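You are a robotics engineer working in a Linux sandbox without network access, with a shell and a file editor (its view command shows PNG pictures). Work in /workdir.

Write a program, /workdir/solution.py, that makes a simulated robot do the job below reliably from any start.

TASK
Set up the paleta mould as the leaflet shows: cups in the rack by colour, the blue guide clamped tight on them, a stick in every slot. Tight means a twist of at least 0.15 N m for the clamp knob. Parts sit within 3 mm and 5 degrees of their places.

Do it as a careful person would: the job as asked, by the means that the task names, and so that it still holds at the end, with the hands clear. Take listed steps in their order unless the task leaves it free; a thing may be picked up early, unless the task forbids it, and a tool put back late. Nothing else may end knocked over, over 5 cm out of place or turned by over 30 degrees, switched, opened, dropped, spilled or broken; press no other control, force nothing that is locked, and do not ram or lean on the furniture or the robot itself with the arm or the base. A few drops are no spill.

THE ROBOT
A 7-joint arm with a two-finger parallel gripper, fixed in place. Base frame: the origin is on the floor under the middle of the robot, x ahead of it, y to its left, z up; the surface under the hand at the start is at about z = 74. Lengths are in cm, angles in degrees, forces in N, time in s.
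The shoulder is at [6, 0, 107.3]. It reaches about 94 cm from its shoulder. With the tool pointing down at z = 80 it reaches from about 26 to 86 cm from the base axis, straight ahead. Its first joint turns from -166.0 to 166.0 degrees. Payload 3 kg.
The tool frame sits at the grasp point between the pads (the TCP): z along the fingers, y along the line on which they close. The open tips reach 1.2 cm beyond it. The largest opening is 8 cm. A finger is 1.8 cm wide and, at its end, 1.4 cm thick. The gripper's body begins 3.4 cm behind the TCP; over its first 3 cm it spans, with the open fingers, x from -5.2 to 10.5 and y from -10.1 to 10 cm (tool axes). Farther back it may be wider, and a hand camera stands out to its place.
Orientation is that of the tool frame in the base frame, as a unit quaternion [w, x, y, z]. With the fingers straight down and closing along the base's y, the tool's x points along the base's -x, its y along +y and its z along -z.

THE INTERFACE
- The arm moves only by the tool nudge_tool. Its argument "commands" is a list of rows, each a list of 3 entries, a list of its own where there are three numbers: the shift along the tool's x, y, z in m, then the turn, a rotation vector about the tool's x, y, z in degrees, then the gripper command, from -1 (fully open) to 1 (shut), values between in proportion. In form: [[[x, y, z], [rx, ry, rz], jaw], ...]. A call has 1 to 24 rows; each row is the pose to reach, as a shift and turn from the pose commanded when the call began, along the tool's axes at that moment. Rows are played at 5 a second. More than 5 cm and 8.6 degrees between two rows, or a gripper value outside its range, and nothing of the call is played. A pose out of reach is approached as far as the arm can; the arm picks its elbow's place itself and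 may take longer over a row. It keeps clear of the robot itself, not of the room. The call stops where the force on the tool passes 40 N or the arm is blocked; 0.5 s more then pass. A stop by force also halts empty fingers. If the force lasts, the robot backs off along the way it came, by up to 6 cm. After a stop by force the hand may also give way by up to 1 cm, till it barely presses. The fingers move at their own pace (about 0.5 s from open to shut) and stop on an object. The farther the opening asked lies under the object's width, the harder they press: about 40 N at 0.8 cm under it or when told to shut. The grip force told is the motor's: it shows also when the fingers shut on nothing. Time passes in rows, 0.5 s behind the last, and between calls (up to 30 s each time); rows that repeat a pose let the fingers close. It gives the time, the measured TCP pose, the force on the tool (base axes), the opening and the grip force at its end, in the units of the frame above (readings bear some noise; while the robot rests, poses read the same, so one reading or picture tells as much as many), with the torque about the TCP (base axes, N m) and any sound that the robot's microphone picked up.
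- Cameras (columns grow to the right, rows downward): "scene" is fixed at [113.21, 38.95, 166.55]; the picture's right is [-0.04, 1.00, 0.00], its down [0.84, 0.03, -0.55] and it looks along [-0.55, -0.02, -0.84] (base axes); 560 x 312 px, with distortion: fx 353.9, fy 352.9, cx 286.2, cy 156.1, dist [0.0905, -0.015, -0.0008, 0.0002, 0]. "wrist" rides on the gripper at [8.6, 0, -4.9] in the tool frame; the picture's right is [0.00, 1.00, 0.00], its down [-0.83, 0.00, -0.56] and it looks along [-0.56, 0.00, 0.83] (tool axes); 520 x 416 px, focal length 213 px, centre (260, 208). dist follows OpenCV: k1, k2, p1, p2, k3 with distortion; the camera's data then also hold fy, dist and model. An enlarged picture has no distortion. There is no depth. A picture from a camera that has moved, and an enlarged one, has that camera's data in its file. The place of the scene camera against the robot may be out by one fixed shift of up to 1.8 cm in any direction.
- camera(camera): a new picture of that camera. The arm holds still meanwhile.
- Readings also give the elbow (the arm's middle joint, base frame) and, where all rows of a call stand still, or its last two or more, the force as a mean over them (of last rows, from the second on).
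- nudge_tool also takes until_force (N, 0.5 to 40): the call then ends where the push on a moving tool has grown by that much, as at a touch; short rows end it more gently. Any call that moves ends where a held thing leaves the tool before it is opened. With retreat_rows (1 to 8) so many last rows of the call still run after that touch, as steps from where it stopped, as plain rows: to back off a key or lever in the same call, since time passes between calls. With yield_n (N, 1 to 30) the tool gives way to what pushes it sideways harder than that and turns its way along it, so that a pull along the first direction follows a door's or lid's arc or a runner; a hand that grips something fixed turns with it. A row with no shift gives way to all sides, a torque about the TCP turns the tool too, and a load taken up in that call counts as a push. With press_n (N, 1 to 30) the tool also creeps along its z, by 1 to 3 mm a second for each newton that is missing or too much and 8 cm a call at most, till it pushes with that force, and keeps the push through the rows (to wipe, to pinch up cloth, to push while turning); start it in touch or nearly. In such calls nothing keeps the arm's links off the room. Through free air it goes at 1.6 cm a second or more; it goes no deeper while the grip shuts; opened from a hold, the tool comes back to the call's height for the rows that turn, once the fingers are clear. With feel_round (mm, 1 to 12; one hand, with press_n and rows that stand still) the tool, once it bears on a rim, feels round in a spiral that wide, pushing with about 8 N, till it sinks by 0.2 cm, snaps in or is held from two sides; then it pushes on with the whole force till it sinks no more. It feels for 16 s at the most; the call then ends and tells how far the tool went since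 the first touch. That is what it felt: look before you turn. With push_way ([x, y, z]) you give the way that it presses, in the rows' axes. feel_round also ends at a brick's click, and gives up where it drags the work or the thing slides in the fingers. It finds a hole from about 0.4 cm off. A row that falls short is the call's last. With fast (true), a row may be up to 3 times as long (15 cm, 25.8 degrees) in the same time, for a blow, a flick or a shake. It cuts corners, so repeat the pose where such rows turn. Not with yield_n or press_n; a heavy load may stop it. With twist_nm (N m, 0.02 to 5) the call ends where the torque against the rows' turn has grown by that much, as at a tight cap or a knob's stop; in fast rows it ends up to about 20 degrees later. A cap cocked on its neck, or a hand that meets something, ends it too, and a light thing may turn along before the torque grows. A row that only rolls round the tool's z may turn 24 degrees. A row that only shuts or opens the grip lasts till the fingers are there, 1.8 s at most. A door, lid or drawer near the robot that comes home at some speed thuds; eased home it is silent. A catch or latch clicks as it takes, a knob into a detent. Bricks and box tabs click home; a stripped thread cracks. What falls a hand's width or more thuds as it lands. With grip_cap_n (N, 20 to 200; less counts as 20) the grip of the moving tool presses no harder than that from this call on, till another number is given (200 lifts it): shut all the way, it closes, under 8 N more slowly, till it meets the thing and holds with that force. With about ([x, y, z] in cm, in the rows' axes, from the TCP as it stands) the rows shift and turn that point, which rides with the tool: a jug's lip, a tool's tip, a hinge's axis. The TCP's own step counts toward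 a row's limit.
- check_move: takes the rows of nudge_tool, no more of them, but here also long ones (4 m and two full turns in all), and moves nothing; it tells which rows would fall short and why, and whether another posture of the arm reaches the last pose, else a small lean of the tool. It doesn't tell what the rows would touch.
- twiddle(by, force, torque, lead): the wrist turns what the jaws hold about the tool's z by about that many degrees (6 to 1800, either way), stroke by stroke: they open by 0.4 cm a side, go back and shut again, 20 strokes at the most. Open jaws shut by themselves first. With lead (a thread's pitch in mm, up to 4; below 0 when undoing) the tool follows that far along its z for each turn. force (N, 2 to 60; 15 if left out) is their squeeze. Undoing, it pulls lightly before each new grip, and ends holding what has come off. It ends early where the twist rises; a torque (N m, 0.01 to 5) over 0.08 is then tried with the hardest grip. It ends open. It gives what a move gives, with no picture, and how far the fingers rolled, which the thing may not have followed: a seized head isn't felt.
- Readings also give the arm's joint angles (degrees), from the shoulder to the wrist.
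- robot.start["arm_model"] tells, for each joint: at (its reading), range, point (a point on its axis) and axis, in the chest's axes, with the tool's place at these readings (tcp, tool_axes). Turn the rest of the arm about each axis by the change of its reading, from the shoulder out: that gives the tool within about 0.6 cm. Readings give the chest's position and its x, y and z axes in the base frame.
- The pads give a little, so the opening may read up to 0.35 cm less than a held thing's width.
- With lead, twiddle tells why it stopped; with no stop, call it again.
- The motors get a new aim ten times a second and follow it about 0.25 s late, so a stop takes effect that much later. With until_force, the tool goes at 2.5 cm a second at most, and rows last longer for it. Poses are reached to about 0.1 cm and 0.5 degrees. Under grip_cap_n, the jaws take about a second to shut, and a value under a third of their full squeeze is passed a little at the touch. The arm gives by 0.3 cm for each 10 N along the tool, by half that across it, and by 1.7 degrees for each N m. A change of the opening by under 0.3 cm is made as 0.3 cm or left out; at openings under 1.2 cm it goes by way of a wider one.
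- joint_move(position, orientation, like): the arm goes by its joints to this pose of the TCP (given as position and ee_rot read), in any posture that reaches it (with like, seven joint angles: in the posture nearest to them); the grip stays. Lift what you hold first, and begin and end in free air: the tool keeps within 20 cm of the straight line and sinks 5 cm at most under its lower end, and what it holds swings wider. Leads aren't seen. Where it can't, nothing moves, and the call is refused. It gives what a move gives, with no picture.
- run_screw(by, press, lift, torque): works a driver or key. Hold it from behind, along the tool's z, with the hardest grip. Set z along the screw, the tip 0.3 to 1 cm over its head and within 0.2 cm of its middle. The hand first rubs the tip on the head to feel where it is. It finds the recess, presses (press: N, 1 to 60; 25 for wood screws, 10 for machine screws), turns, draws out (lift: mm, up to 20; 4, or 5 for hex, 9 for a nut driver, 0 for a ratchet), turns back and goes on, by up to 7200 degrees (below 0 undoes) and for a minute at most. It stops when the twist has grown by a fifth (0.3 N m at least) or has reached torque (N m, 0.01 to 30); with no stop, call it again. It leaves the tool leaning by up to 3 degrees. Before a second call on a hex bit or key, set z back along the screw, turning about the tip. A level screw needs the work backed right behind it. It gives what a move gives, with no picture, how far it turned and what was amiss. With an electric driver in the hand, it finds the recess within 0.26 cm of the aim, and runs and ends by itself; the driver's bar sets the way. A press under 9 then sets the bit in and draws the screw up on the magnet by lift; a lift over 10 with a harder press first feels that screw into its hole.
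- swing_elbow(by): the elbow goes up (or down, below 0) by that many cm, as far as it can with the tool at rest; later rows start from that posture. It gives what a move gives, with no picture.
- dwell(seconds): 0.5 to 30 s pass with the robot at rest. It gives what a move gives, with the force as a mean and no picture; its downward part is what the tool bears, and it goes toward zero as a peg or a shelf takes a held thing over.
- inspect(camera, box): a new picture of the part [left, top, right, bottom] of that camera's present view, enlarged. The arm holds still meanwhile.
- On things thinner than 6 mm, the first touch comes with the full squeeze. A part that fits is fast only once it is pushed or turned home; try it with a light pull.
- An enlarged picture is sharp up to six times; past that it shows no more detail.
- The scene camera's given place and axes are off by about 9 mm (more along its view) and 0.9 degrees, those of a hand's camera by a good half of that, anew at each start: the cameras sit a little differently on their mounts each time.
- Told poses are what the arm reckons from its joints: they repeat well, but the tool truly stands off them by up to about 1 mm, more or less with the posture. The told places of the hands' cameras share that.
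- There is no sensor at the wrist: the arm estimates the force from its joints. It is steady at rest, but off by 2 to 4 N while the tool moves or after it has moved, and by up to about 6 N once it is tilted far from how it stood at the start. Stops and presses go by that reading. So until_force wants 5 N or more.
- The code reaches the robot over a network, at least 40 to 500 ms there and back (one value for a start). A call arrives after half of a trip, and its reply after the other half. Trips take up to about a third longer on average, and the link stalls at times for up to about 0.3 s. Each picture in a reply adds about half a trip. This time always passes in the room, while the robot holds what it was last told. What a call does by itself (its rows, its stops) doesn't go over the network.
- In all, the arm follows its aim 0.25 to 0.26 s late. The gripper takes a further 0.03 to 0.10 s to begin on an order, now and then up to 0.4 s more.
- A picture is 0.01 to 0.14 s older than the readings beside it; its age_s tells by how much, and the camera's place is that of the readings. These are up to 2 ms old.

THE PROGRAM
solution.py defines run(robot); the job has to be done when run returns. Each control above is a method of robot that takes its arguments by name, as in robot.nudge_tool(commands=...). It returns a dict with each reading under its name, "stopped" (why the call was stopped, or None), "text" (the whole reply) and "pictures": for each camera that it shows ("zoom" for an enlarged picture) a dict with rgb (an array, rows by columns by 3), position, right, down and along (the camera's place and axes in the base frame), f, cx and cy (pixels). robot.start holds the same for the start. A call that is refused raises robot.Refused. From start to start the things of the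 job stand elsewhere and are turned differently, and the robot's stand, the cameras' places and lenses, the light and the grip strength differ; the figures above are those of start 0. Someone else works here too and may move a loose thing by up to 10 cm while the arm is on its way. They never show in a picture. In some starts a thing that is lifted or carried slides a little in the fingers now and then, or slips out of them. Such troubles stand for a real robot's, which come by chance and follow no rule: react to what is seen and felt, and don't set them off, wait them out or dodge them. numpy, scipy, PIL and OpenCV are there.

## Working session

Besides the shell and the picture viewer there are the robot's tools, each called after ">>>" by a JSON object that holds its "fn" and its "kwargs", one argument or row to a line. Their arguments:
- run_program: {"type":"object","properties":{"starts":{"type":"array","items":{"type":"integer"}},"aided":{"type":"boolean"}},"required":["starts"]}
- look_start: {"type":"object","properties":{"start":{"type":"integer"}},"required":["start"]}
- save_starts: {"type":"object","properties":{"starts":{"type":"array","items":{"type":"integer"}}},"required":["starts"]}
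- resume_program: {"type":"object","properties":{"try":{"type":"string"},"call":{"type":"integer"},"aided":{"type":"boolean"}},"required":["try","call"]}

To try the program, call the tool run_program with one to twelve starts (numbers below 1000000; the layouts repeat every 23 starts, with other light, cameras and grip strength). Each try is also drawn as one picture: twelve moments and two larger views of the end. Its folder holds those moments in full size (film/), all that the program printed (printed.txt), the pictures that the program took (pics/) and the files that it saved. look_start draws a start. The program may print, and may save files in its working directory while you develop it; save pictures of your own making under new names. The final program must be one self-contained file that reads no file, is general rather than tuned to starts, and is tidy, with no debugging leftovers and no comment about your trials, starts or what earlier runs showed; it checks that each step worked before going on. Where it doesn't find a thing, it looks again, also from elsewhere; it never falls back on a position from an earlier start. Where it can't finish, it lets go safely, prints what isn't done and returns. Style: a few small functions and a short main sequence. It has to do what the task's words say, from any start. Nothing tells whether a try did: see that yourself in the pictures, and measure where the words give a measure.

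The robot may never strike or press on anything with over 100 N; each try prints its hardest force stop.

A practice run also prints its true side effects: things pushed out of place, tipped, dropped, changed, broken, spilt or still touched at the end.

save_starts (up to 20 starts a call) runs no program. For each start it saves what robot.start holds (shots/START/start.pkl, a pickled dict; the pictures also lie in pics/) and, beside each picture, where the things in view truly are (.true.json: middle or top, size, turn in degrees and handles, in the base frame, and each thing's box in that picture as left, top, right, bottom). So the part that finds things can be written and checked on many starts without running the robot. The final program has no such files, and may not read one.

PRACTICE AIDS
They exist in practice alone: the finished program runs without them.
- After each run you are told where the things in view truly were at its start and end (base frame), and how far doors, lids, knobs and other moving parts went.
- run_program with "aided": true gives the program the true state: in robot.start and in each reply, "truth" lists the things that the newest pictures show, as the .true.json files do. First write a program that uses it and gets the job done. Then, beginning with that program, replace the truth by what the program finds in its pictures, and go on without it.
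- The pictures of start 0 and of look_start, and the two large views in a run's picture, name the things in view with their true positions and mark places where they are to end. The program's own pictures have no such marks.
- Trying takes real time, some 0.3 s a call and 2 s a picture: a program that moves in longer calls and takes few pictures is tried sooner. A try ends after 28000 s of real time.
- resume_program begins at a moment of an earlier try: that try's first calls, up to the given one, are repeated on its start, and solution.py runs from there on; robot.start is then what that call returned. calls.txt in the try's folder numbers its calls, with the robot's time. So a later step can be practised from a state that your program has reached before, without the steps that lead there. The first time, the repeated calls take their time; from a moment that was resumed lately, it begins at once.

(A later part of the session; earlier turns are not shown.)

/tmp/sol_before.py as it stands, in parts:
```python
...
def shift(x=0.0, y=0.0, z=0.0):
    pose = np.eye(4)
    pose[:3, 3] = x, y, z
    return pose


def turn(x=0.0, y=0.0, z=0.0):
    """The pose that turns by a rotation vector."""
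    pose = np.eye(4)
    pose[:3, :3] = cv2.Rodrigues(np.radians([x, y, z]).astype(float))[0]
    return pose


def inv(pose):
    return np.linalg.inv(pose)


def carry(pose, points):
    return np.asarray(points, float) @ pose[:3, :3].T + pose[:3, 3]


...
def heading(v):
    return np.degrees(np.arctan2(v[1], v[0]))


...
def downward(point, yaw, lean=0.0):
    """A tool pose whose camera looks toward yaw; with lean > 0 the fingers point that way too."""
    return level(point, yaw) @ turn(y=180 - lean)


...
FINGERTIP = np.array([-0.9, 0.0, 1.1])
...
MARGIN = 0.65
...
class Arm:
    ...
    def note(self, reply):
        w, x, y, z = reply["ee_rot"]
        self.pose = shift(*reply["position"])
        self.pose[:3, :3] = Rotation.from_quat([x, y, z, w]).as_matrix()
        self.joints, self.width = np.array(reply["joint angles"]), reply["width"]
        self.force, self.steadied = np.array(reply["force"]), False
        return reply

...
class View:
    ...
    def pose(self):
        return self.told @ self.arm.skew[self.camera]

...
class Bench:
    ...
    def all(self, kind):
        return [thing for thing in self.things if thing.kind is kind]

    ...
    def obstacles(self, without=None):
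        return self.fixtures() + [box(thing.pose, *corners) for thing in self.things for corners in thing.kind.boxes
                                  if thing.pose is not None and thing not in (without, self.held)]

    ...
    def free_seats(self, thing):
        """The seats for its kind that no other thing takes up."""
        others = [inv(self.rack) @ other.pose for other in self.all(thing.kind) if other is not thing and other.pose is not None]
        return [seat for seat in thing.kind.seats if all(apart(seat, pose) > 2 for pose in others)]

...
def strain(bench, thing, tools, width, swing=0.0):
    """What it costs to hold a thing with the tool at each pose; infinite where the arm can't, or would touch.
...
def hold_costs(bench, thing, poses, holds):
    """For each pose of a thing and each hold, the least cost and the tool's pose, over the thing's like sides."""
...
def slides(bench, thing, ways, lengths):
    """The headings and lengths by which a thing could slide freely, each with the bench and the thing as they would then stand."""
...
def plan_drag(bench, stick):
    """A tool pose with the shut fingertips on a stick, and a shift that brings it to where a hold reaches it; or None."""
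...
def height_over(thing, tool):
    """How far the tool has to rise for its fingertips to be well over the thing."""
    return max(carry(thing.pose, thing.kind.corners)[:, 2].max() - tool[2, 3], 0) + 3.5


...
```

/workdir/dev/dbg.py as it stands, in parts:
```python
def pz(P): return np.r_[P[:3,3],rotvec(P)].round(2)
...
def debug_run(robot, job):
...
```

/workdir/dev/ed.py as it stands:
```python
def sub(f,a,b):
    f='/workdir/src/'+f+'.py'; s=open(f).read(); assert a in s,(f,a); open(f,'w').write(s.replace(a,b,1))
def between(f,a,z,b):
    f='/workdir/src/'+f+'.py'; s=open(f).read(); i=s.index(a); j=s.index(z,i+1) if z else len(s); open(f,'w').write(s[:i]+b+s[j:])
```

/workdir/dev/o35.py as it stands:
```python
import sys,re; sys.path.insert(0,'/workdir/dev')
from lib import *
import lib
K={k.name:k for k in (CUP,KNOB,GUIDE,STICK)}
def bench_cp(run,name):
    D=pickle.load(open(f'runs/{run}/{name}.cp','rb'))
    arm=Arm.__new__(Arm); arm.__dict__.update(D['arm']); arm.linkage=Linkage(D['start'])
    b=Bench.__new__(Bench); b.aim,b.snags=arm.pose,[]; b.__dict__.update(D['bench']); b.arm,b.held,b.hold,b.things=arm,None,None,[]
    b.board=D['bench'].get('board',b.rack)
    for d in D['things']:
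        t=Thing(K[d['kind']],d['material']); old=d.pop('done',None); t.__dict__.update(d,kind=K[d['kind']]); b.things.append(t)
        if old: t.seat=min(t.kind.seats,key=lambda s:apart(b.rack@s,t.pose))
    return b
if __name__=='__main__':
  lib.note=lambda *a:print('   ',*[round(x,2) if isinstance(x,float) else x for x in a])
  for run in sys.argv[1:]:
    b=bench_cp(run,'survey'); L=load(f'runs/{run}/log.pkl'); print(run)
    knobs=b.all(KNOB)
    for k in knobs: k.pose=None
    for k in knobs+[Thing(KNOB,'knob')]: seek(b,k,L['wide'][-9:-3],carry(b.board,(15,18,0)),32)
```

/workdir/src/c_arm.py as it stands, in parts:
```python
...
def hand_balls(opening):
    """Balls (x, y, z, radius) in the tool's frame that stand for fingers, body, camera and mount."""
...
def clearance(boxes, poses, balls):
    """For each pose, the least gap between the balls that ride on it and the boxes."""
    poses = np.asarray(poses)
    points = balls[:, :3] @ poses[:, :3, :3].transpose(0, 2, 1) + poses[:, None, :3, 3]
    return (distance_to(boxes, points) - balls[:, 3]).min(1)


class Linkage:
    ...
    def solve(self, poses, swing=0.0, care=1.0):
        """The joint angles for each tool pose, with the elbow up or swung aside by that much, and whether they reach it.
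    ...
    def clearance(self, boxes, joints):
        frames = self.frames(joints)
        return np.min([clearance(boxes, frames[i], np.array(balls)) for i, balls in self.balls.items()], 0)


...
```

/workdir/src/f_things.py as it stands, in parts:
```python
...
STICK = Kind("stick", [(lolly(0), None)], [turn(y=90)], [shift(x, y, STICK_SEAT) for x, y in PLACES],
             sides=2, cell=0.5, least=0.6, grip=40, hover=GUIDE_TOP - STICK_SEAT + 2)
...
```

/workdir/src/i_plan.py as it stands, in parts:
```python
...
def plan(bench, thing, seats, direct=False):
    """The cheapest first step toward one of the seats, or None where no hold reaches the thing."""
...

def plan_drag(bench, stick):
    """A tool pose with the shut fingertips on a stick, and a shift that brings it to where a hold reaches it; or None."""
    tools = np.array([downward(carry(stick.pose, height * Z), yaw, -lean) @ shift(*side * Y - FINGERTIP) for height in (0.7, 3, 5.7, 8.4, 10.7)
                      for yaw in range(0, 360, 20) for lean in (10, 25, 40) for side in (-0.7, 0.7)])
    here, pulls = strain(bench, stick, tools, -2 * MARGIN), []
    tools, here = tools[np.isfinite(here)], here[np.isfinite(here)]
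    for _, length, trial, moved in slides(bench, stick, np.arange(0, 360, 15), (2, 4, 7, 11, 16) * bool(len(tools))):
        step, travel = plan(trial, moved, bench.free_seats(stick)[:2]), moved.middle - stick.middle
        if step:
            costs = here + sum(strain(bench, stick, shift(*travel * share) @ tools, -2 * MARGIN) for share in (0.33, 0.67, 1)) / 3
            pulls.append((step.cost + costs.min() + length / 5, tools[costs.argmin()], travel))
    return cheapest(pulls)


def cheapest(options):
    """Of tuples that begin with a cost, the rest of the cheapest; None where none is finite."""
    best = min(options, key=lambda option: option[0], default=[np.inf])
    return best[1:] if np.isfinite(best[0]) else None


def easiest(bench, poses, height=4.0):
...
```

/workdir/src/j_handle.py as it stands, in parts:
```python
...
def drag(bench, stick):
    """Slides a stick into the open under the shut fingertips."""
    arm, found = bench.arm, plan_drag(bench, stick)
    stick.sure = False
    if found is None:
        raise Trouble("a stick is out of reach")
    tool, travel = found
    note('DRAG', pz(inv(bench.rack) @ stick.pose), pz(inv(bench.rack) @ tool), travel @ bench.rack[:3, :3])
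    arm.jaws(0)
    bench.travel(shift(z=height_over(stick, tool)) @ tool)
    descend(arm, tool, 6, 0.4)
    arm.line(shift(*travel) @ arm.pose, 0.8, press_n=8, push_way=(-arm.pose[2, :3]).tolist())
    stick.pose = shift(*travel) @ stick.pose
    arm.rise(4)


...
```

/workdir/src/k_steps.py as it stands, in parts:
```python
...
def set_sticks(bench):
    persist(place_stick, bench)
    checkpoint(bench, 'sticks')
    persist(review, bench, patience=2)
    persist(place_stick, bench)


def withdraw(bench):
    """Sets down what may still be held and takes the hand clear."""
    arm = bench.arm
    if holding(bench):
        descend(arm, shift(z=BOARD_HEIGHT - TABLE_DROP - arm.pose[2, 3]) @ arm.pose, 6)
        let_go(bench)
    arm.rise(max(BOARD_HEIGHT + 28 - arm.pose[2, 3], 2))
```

```bash
cd /workdir && cat > dev/o64.py <<'E'
import sys,time; sys.path.insert(0,'dev')
from o35 import *
b=bench_cp('061_start1009','fail'); st=[s for s in b.all(STICK) if not s.done]
def why(s,tools,width,tag):
    boxes=b.obstacles(s); T=shift(z=.35)@tools
    ok=(T[:,2,2]<-0.4)&(np.abs(T[:,2,1])<.35); gap=clearance(boxes,T,hand_balls(width+2*MARGIN)); ok2=ok&(gap>.12)
    print(tag,len(T),'down',ok.sum(),'gap',ok2.sum(),'best gap',gap[ok].max().round(2))
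    if ok2.any():
      for sw in (0,-30,30):
        j,r=b.arm.linkage.solve(T[ok2],sw); room=b.arm.linkage.clearance(boxes,j)
        print('  swing',sw,'reached',r.sum(),'room',(r&(room>1.2)).sum(),room.max().round(1))
        if sw==0:
          for k in np.argsort(-gap[ok2])[:4]: print('    ',pz(inv(b.rack)@T[ok2][k]),j[k].round(0),r[k],room[k].round(1))
for s in st:
    H=[h for h in STICK.holds if h.width==1.0]
    why(s,np.array([s.pose@l@h.pose for l in STICK.likes for h in H]),1.0,'holds')
    tools = np.array([downward(carry(s.pose, height * Z), yaw, -lean) @ shift(*side * Y - FINGERTIP) for height in (0.7, 3, 5.7, 8.4, 10.7)
                      for yaw in range(0, 360, 20) for lean in (10, 25, 40) for side in (-0.7, 0.7)])
    why(s,tools,-2*MARGIN,'drag')
    print('slides',sum(1 for _ in slides(b,s,np.arange(0,360,15),(2,4,7,11,16))))
    t=time.time(); print(plan_drag(b,s) is not None,time.time()-t)
print(b.arm.linkage.__dict__.get('limits'), [k for k in b.arm.linkage.__dict__])
E
python3 dev/o64.py; sed -n '/^class Linkage/,/^class Arm/p' src/c_arm.py
```

```text
holds 156 down 72 gap 0 best gap -2.2
drag 540 down 540 gap 11 best gap 0.55
  swing 0 reached 0 room 0 8.1
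     [  -7.27    5.25    1.97 -163.18  -21.22  -59.39] [  33.   40.    0.  145.  -24.  -44. -183.] False 2.8
     [ -7.08   0.28   1.9  167.33  -7.57  60.9 ] [  36.   40.    0.  146.   -4.  -46. -181.] False 4.1
     [ -7.26  -6.11   1.82 167.33  -7.57  60.9 ] [  25.   40.    0.  143.  -14.  -44. -181.] False -2.2
     [  -7.32    0.25    1.9  -163.18  -21.22  -59.39] [ 38.  28.   0. 132. 140.  22.  20.] False 0.4
  swing -30 reached 0 room 0 9.7
  swing 30 reached 0 room 0 3.9
slides 67
False 0.16590285301208496
holds 156 down 72 gap 7 best gap 2.09
  swing 0 reached 0 room 0 10.9
     [  -6.16   22.23    3.51 -152.62   -4.68  -91.84] [  70.   53.    0.  137.   19.  -71. -176.] False 1.2
     [  -5.78   22.25    4.82 -163.02   -5.    -72.71] [  69.   40.    0.  142.   20.  -50. -179.] False 8.0
     [  -5.78   22.25    4.82 -163.02   -5.    -72.71] [  69.   40.    0.  142.   20.  -50. -179.] False 8.0
     [  -5.58   22.27    4.83 -167.9    -5.15  -61.24] [  69.   36.    0.  142.   21.  -38. -181.] False 10.9
  swing -30 reached 0 room 0 9.6
  swing 30 reached 0 room 0 11.5
drag 540 down 540 gap 199 best gap 3.12
  swing 0 reached 188 room 188 13.6
     [  -6.63   22.09    4.89   96.45 -126.11   21.38] [ 66.  31.   0. 118. -26.  50. -33.] True 11.2
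     [  -6.56   22.21    4.93  108.96 -100.17   39.66] [ 71.  33.   0. 117. -45.  57. -34.] True 11.3
     [  -6.53   21.84    4.89  118.54 -108.98   26.28] [ 66.  28.   0. 123. -37.  43. -43.] True 12.0
     [ -6.51  21.97   4.93 127.89 -81.76  46.55] [ 70.  29.   0. 124. -62.  47. -38.] True 12.8
  swing -30 reached 189 room 189 14.3
  swing 30 reached 174 room 174 13.6
slides 105
True 48.47689771652222
None ['points', 'axes', 'at', 'range', 'tool', 'shoulder', 'balls']
class Linkage:
    """Forward and inverse kinematics for many postures at once."""

    def __init__(self, start):
        model = start["arm_model"]
        chest = shift(*start["chest position"])
        chest[:3, :3] = np.transpose(start["chest axes"])
        self.points = carry(chest, model["point"])
        self.axes = unit(np.array(model["axis"]) @ chest[:3, :3].T)
        self.at, self.range = np.array(model["at"]), np.array(model["range"])
        self.tool = shift(*carry(chest, model["tcp"]))
        self.tool[:3, :3] = Rotation.from_matrix(chest[:3, :3] @ np.transpose(model["tool_axes"])).as_matrix()
        self.shoulder = self.points[1]
        p, a = self.points, self.axes
        forearm = [(22, 0, 5.8), (18, 4.5, 4.8), (13, 7.5, 3.4), (8, 8.5, 3.4), (12, 3, 4.0), (0, 7.5, 5.0), (0, 4, 5.2)]
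        elbow = np.array([p[3] + side * a[3] for side in (-5.6, 0, 5.6)])
        rims = [p[3] + side * a[3] + x * a[2] + y * np.cross(a[2], a[3]) for side in (-8.5, 8.5) for x, y, _ in ring(3.3, 3.3, 0, 3.3, 10)]
        self.balls = {
            2: [(*p[2] - d * a[2], 5.8) for d in (1, 7, 13, 19)] + [(*rim, 2.3) for rim in rims]
            + [(*ball + share * (p[2] - 13 * a[2] - ball), 5.5) for ball in elbow for share in (0, 0.25, 0.5)],
            3: [(*ball + share * (p[4] - 26 * a[4] - ball), 5.5) for ball in elbow for share in (0.25, 0.5, 1)],
            4: [(*p[4] - d * a[4] + side * a[5], radius) for d, side, radius in forearm],
            5: [(*p[4], 4.9), (*(p[4] + p[6] - 10.7 * a[6]) / 2, 4.9)] + [(*p[6] - d * a[6], 4.6) for d in (7, 11, 15)]}

    def frames(self, joints):
        """How each link has moved since the start, for rows of joint angles."""
        moved, frames = np.eye(4), []
        for i in range(7):
            spin = Rotation.from_rotvec(np.outer(joints[:, i] - self.at[i], self.axes[i]), degrees=True).as_matrix()
            step = np.tile(np.eye(4), (len(joints), 1, 1))
            step[:, :3, :3], step[:, :3, 3] = spin, self.points[i] - spin @ self.points[i]
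            moved = moved @ step
            frames.append(moved)
        return frames

    def poses(self, joints):
        return self.frames(joints)[6] @ self.tool

    def spans(self, poses):
        """Whether the stretched arm is long enough for each tool pose."""
        shoulder, elbow, wrist = self.points[[1, 3, 4]]
        x, y, z = carry(inv(self.tool), wrist)
        here = (np.linalg.inv(poses) @ np.append(self.shoulder, 1)).T
        return np.hypot(np.hypot(*here[:2]) - np.hypot(x, y), here[2] - z) < np.linalg.norm([elbow - shoulder, wrist - elbow], axis=1).sum()

    def solve(self, poses, swing=0.0, care=1.0):
        """The joint angles for each tool pose, with the elbow up or swung aside by that much, and whether they reach it.

        Care scales the room that is kept from the joints' limits.
        """
        poses = np.asarray(poses)
        bearing = np.degrees(np.arctan2(*(poses[:, :3, 3] - self.shoulder).T[1::-1]))
        joints = np.tile([0.0, 30, 0, 95, 0, 55, 0], (len(poses), 1))
        joints[:, 2], joints[:, 4] = swing, -swing
        joints[:, 0] = bearing - joints[:, 2] / 6
        joints[:, 6] = bearing - np.degrees(np.arctan2(-poses[:, 0, 1], poses[:, 1, 1]))
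        free = [0, 1, 3, 4, 5, 6]
        for damping in np.geomspace(8, 0.02, 22):
            frames = self.frames(joints)
            now = frames[6] @ self.tool
            spin = Rotation.from_matrix(poses[:, :3, :3] @ now[:, :3, :3].transpose(0, 2, 1)).as_rotvec()
            miss = np.concatenate([poses[:, :3, 3] - now[:, :3, 3], 20 * spin], 1)
            axes = np.stack([frames[i][:, :3, :3] @ self.axes[i] for i in free], 1)
            pivots = np.stack([frames[i][:, :3, :3] @ self.points[i] + frames[i][:, :3, 3] for i in free], 1)
            rates = np.concatenate([np.cross(axes, now[:, None, :3, 3] - pivots), 20 * axes], 2)
            step = np.linalg.solve(rates @ rates.transpose(0, 2, 1) + damping ** 2 * np.eye(6), rates @ miss[..., None])
            joints[:, free] += np.clip(np.degrees(step[..., 0]), -25, 25)
            joints[:, 3] = np.maximum(joints[:, 3], 31)
        joints[:, 6] = (joints[:, 6] - self.range[6].mean() + 180) % 360 + self.range[6].mean() - 180
        spare = care * np.array([8, 3, 0, 12, 40, 12, 12])
        inside = (joints > self.range[:, 0] + spare) & (joints < self.range[:, 1] - spare)
        return joints, (np.linalg.norm(miss, axis=1) < 0.05) & inside.all(1)

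    def clearance(self, boxes, joints):
        frames = self.frames(joints)
        return np.min([clearance(boxes, frames[i], np.array(balls)) for i, balls in self.balls.items()], 0)


# ---------------------------------------------------------------- moving and looking

OUT_OF_REACH = "out of reach"
HIGH = 116.0
PLAIN = (-18, 0, 125, 0, 73, 0)
BEHIND_POLE = np.array([-34.0, 34.0, HIGH])


class Arm:
```

```bash
cd /workdir && cat > dev/o65.py <<'E'
import sys,time; sys.path.insert(0,'dev')
from o35 import *
def feas(b,s,leans,swing=0,rolls=(0,),step=20):
    P=[(h,yaw,lean,side,roll) for h in (0.7,3,5.7,8.4,10.7) for yaw in range(0,360,step) for lean in leans for side in (-0.7,0.7) for roll in rolls]
    tools=np.array([downward(carry(s.pose,h*Z),heading(b.rack[:3,0])+yaw,-lean)@turn(x=roll)@shift(*side*Y-FINGERTIP*(np.sign(lean),1,1)) for h,yaw,lean,side,roll in P])
    c=strain(b,s,tools,-2*MARGIN,swing)
    return (int(np.isfinite(c).sum()),P[c.argmin()][1:3] if np.isfinite(c.min()) else None)
print(bench_cp('061_start1009','fail').arm.linkage.range.tolist())
for r,cp in (('060_start1009','sticks'),('060_start1006','sticks'),('040_start8','sticks'),('040_start12','sticks'),('041_start4','sticks')):
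    b=bench_cp(r,cp); s=b.all(STICK)[0]; s.seat=None
    print(r,'rack reach',np.linalg.norm((b.rack[:3,3]-b.arm.linkage.shoulder)[:2]).round())
    for x,y in ((-6.6,-5.7),(-7.2,-5.7),(-8.2,-5.7),(-7.2,3),(6.6,-5.7),(7.6,-5.7)):
        s.pose=b.rack@shift(x,y,0.1)@turn(z=90)@turn(y=90)
        print('  ',x,y,'old',feas(b,s,(10,25,40)),'more',feas(b,s,(-35,-28,-20,18,32)),'sw',[feas(b,s,(-35,-28,25,32,40),sw) for sw in (-60,60)])
E
python3 dev/o65.py
```

```text
[[-164.0, 164.0], [-99.0, 99.0], [-164.0, 164.0], [6.0, 174.0], [-164.0, 164.0], [-33.0, 179.0], [-209.0, 119.0]]
060_start1009 rack reach 58.0
   -6.6 -5.7 old (0, None) more (0, None) sw [(0, None), (0, None)]
   -7.2 -5.7 old (0, None) more (0, None) sw [(6, (0, -28)), (0, None)]
   -8.2 -5.7 old (0, None) more (6, (200, 32)) sw [(5, (0, -28)), (0, None)]
   -7.2 3 old (2, (140, 40)) more (0, None) sw [(3, (0, -28)), (3, (140, 40))]
   6.6 -5.7 old (3, (0, 40)) more (0, None) sw [(2, (0, 40)), (0, None)]
   7.6 -5.7 old (4, (20, 40)) more (16, (0, 32)) sw [(10, (0, 32)), (3, (20, 40))]
060_start1006 rack reach 57.0
   -6.6 -5.7 old (0, None) more (0, None) sw [(0, None), (0, None)]
   -7.2 -5.7 old (0, None) more (0, None) sw [(4, (0, -28)), (0, None)]
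   -8.2 -5.7 old (0, None) more (6, (0, -20)) sw [(1, (0, -28)), (0, None)]
   -7.2 3 old (2, (140, 40)) more (0, None) sw [(0, None), (2, (140, 40))]
   6.6 -5.7 old (4, (0, 40)) more (0, None) sw [(4, (0, 40)), (0, None)]
   7.6 -5.7 old (12, (20, 40)) more (12, (0, 32)) sw [(13, (0, 32)), (2, (0, 40))]
040_start8 rack reach 63.0
   -6.6 -5.7 old (0, None) more (0, None) sw [(0, None), (0, None)]
   -7.2 -5.7 old (0, None) more (1, (0, -28)) sw [(3, (0, -28)), (0, None)]
   -8.2 -5.7 old (0, None) more (1, (0, -28)) sw [(4, (0, -28)), (0, None)]
   -7.2 3 old (4, (140, 40)) more (4, (0, -28)) sw [(17, (0, -28)), (1, (120, 40))]
   6.6 -5.7 old (0, None) more (0, None) sw [(0, None), (0, None)]
   7.6 -5.7 old (0, None) more (0, None) sw [(0, None), (0, None)]
040_start12 rack reach 52.0
   -6.6 -5.7 old (0, None) more (0, None) sw [(0, None), (0, None)]
   -7.2 -5.7 old (0, None) more (0, None) sw [(0, None), (0, None)]
   -8.2 -5.7 old (1, (160, 40)) more (6, (160, 32)) sw [(0, None), (0, None)]
   -7.2 3 old (8, (160, 40)) more (3, (140, 32)) sw [(9, (120, 40)), (10, (140, 40))]
   6.6 -5.7 old (4, (0, 40)) more (0, None) sw [(4, (0, 40)), (4, (0, 40))]
   7.6 -5.7 old (18, (0, 40)) more (12, (180, -28)) sw [(21, (0, 40)), (30, (180, -28))]
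041_start4 rack reach 52.0
   -6.6 -5.7 old (0, None) more (0, None) sw [(0, None), (0, None)]
   -7.2 -5.7 old (0, None) more (0, None) sw [(0, None), (0, None)]
   -8.2 -5.7 old (0, None) more (0, None) sw [(0, None), (0, None)]
   -7.2 3 old (2, (140, 40)) more (0, None) sw [(1, (120, 40)), (2, (120, 40))]
   6.6 -5.7 old (4, (0, 40)) more (0, None) sw [(4, (0, 40)), (0, None)]
   7.6 -5.7 old (16, (0, 40)) more (12, (0, 32)) sw [(18, (0, 40)), (11, (180, -28))]
```

```bash
cd /workdir && for r in $(ls -d runs/*/sticks.cp | cut -d/ -f2); do if ! grep -q 'TEST DROP' runs/$r/out.txt; then echo "$r $(grep -cE 'TROUBLE the stick' runs/$r/out.txt) $(grep -cE 'TROUBLE the .* cup' runs/$r/out.txt) $(grep -cE 'TROUBLE the knob' runs/$r/out.txt) $(grep -cE 'TROUBLE the guide' runs/$r/out.txt)"; fi; done | awk '{n++; s+=$2; c+=$3; k+=$4; g+=$5; if($2>0)print} END{print n,"runs; stick",s,"cup",c,"knob",k,"guide",g}'; grep -l 'TEST DROP' runs/*/out.txt; grep -c DRAG runs/*/out.txt | grep -v ':0'
```

```text
040_start12 1 1 0 0
36 runs; stick 1 cup 15 knob 2 guide 0
runs/038_start21/out.txt
runs/039_start21/out.txt
runs/061_start1009/out.txt
```

```bash
cd /workdir && python3 - <<'E'
import sys; sys.path.insert(0,'dev')
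from ed import *
s=open('src/i_plan.py').read()
a=s.index('def plan_drag'); z=s.index('def cheapest')
s=s[:a]+'''def plan_drag(bench, stick):
    """A tool pose with the shut fingertips on a stick, the elbow's swing, and a shift to where a hold reaches the stick; or None."""
    stances = [downward((0, 0, 0), heading(bench.rack[:3, 0]) + yaw, -lean) @ shift(*side * Y - FINGERTIP * (np.sign(lean), 1, 1))
               for yaw in range(0, 360, 20) for lean in (-28, 10, 25, 32, 40) for side in (-0.7, 0.7)]
    tools, pulls = np.concatenate([shift(*carry(stick.pose, height * Z)) @ stances for height in (0.7, 3, 5.7, 8.4, 10.7)]), []
    for swing in (0, -60, 60):
        here = strain(bench, stick, tools, -2 * MARGIN, swing)
        best = np.argsort(here)[:min(np.isfinite(here).sum(), 60)]
        for _, length, trial, moved in slides(bench, stick, np.arange(0, 360, 15), (2, 4, 7, 11, 16) * bool(len(best))):
            travel = moved.middle - stick.middle
            costs = here[best] + sum(strain(bench, stick, shift(*travel * share) @ tools[best], -2 * MARGIN, swing) for share in (0.33, 0.67, 1)) / 3
            step = np.isfinite(costs.min()) and plan(trial, moved, bench.free_seats(stick)[:2])
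            if step:
                pulls.append((step.cost + costs.min() + length / 5, tools[best[costs.argmin()]], swing, travel))
        if pulls:
            break
    return cheapest(pulls)


'''+s[z:]
open('src/i_plan.py','w').write(s)
sub('j_handle','    tool, travel = found\n    note(\'DRAG\'','    tool, swing, travel = found\n    note(\'DRAG\'')
sub('j_handle','bench.travel(shift(z=height_over(stick, tool)) @ tool)','bench.travel(shift(z=height_over(stick, tool)) @ tool, swing)')
E
cat > dev/o66.py <<'E'
import sys,time; sys.path.insert(0,'dev')
from o35 import *
b=bench_cp('061_start1009','fail'); st=[s for s in b.all(STICK) if not s.done]
for s in st:
    t=time.time(); f=plan_drag(b,s); print(f and (pz(inv(b.rack)@f[0]),f[1],f[2]@b.rack[:3,:3]),time.time()-t)
E
python3 dev/o66.py
```

```text
None 7.203032732009888
(array([  -6.67,   21.69,    4.4 ,  110.61, -131.81,    9.68]), 0, array([-1.99,  3.47,  0.  ])) 43.855278968811035
```

```bash
cd /workdir && cat > dev/o67.py <<'E'
import sys,time; sys.path.insert(0,'dev')
from o35 import *
bench=bench_cp('061_start1009','fail'); stick=[s for s in bench.all(STICK) if not s.done][0]
stances = [downward((0, 0, 0), heading(bench.rack[:3, 0]) + yaw, -lean) @ shift(*side * Y - FINGERTIP * (np.sign(lean), 1, 1))
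               for yaw in range(0, 360, 20) for lean in (-28, 10, 25, 32, 40) for side in (-0.7, 0.7)]
tools= np.concatenate([shift(*carry(stick.pose, height * Z)) @ stances for height in (0.7, 3, 5.7, 8.4, 10.7)])
for swing in (0,-30,30,-60,60):
    here = strain(bench, stick, tools, -2 * MARGIN, swing); best=np.flatnonzero(np.isfinite(here))
    print('swing',swing,[(pz(inv(bench.rack)@tools[k])[:2].tolist(),here[k].round(1),bench.arm.linkage.solve(tools[k:k+1],swing)[0][0].round().tolist()) for k in best[:3]])
    out=[]
    for way, length, trial, moved in slides(bench, stick, np.arange(0, 360, 15), (2, 4, 7, 11, 16,22) * bool(len(best))):
        travel = moved.middle - stick.middle
        costs = here[best] + sum(strain(bench, stick, shift(*travel * share) @ tools[best], -2 * MARGIN, swing) for share in (0.33, 0.67, 1)) / 3
        if np.isfinite(costs.min()): out.append(((travel@bench.rack[:3,:3])[:2].round(1).tolist(),plan(trial, moved, bench.free_seats(stick)[:2]) is not None))
    print(out)
# where can a stick lying along the rack be picked up?
for x in (-7.2,-8,-9,-10,-11.6,-13,-15):
    row=[]
    for y in (-12,-6,0,5,10,15):
        stick.pose=bench.rack@shift(x,y,0.1 if x>-11 else -1.1)@turn(z=90)@turn(y=90)
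        row.append(int(np.isfinite(hold_costs(bench,stick,[stick.pose],STICK.holds)[0]).sum()))
    print(x,row)
E
python3 dev/o67.py
```

```text
swing 0 []
[]
swing -30 [([-6.9, -4.72], np.float64(0.8), [70.0, 36.0, -30.0, 128.0, 121.0, 18.0, -115.0]), ([-6.87, -3.82], np.float64(0.8), [71.0, 36.0, -30.0, 128.0, 122.0, 18.0, -115.0]), ([-6.87, -2.42], np.float64(0.7), [73.0, 36.0, -30.0, 129.0, 124.0, 17.0, -115.0])]
[([0.0, 2.0], False), ([-0.5, 1.9], False), ([-1.9, -0.5], False), ([-1.7, -1.0], False), ([-1.4, -1.4], False), ([-1.0, -1.7], False), ([-2.0, -3.5], False), ([-0.5, -1.9], False), ([-0.0, -2.0], False)]
swing 30 []
[]
swing -60 [([-6.9, -4.72], np.float64(0.8), [102.0, 59.0, -60.0, 133.0, 123.0, 43.0, -94.0]), ([-6.87, -3.82], np.float64(0.8), [103.0, 59.0, -60.0, 133.0, 123.0, 43.0, -93.0]), ([-6.87, -2.42], np.float64(0.7), [105.0, 59.0, -60.0, 134.0, 123.0, 42.0, -91.0])]
[([0.0, 2.0], False), ([0.0, 4.0], False), ([0.0, 7.0], False), ([0.1, 22.0], True), ([-0.5, 1.9], False), ([-1.0, 1.7], False), ([-1.4, 1.4], False), ([-1.7, 1.0], False), ([-1.9, 0.5], False), ([-2.0, 0.0], False), ([-1.9, -0.5], False), ([-1.7, -1.0], False), ([-1.4, -1.4], False), ([-2.8, -2.8], False), ([-1.0, -1.7], False), ([-2.0, -3.5], False), ([-0.5, -1.9], False), ([-1.0, -3.9], False), ([-1.8, -6.8], False), ([-0.0, -2.0], False), ([-0.0, -4.0], False), ([-0.0, -7.0], False)]
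swing 60 []
[]
-7.2 [0, 0, 0, 0, 6, 16]
-8 [0, 0, 0, 0, 6, 18]
-9 [0, 0, 0, 6, 9, 19]
-10 [0, 0, 0, 6, 9, 22]
-11.6 [0, 0, 0, 0, 0, 0]
-13 [0, 0, 0, 0, 0, 0]
-15 [0, 0, 0, 5, 11, 26]
```

```bash
cd /workdir && python3 - <<'E'
import sys; sys.path.insert(0,'dev')
from ed import *
sub('i_plan','(2, 4, 7, 11, 16) * bool(len(best))','(2, 4, 7, 11, 16, 22) * bool(len(best))')
sub('i_plan','''            costs = here[best] + sum(strain(bench, stick, shift(*travel * share) @ tools[best], -2 * MARGIN, swing) for share in (0.33, 0.67, 1)) / 3
''','''            costs = np.mean([strain(bench, stick, shift(*part) @ tools[best], -2 * MARGIN, swing) for part in np.linspace(0, travel, 6)], 0)
''')
sub('i_plan','step.cost + costs.min() + length / 5, tools[best','step.cost + 2 * costs.min() + length / 5, tools[best')
E
python3 dev/o66.py; cat > dev/t17.py <<'E'

def job(bench):
    bench.snags = []
    set_sticks(bench)
    withdraw(bench)

def run(robot):
    debug_run(robot, job)
E
dev/mk t17 runs/061_start1009/fail.cp; tail -2 runs/061_start1009/calls.txt
```

```text
None 9.76383090019226
(array([  -6.67,   21.69,    4.4 ,  110.61, -131.81,    9.68]), 0, array([-1.99,  3.47,  0.  ])) 53.14834904670715
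call 2155
2154 3840.9 s camera
2155 3841.4 s inspect
```

```bash
cd /workdir; ls; cat dev/final; wc -l src/*; ls runs | tail -12
```

```text
dev
final_v1.py
pics
runs
shots
solution.py
src
src_bak1
src_bak2
src_bak3
src_old1
start0
v
#!/bin/sh
cd /workdir && cat src/[a-z]_*.py | grep -vE '^\s*(note|keep|checkpoint)\(' > solution.py && python3 -c "import solution" && grep -nE 'LOG|pz\(|checkpoint|keep\(' solution.py; wc solution.py
    89 src/a_geom.py
    73 src/b_parts.py
   233 src/c_arm.py
   212 src/d_see.py
   161 src/e_survey.py
   238 src/f_things.py
   126 src/f_u_sticks.py
   142 src/g_bench.py
   227 src/h_find.py
   212 src/i_plan.py
   291 src/j_handle.py
   271 src/k_steps.py
    19 src/z_main.py
  2294 total
058_start1006
058_start1007
058_start1008
058_start1009
058_start1010
058_start1011
059_start56
060_start1006
060_start1009
060_start1010
060_start56
061_start1009
```

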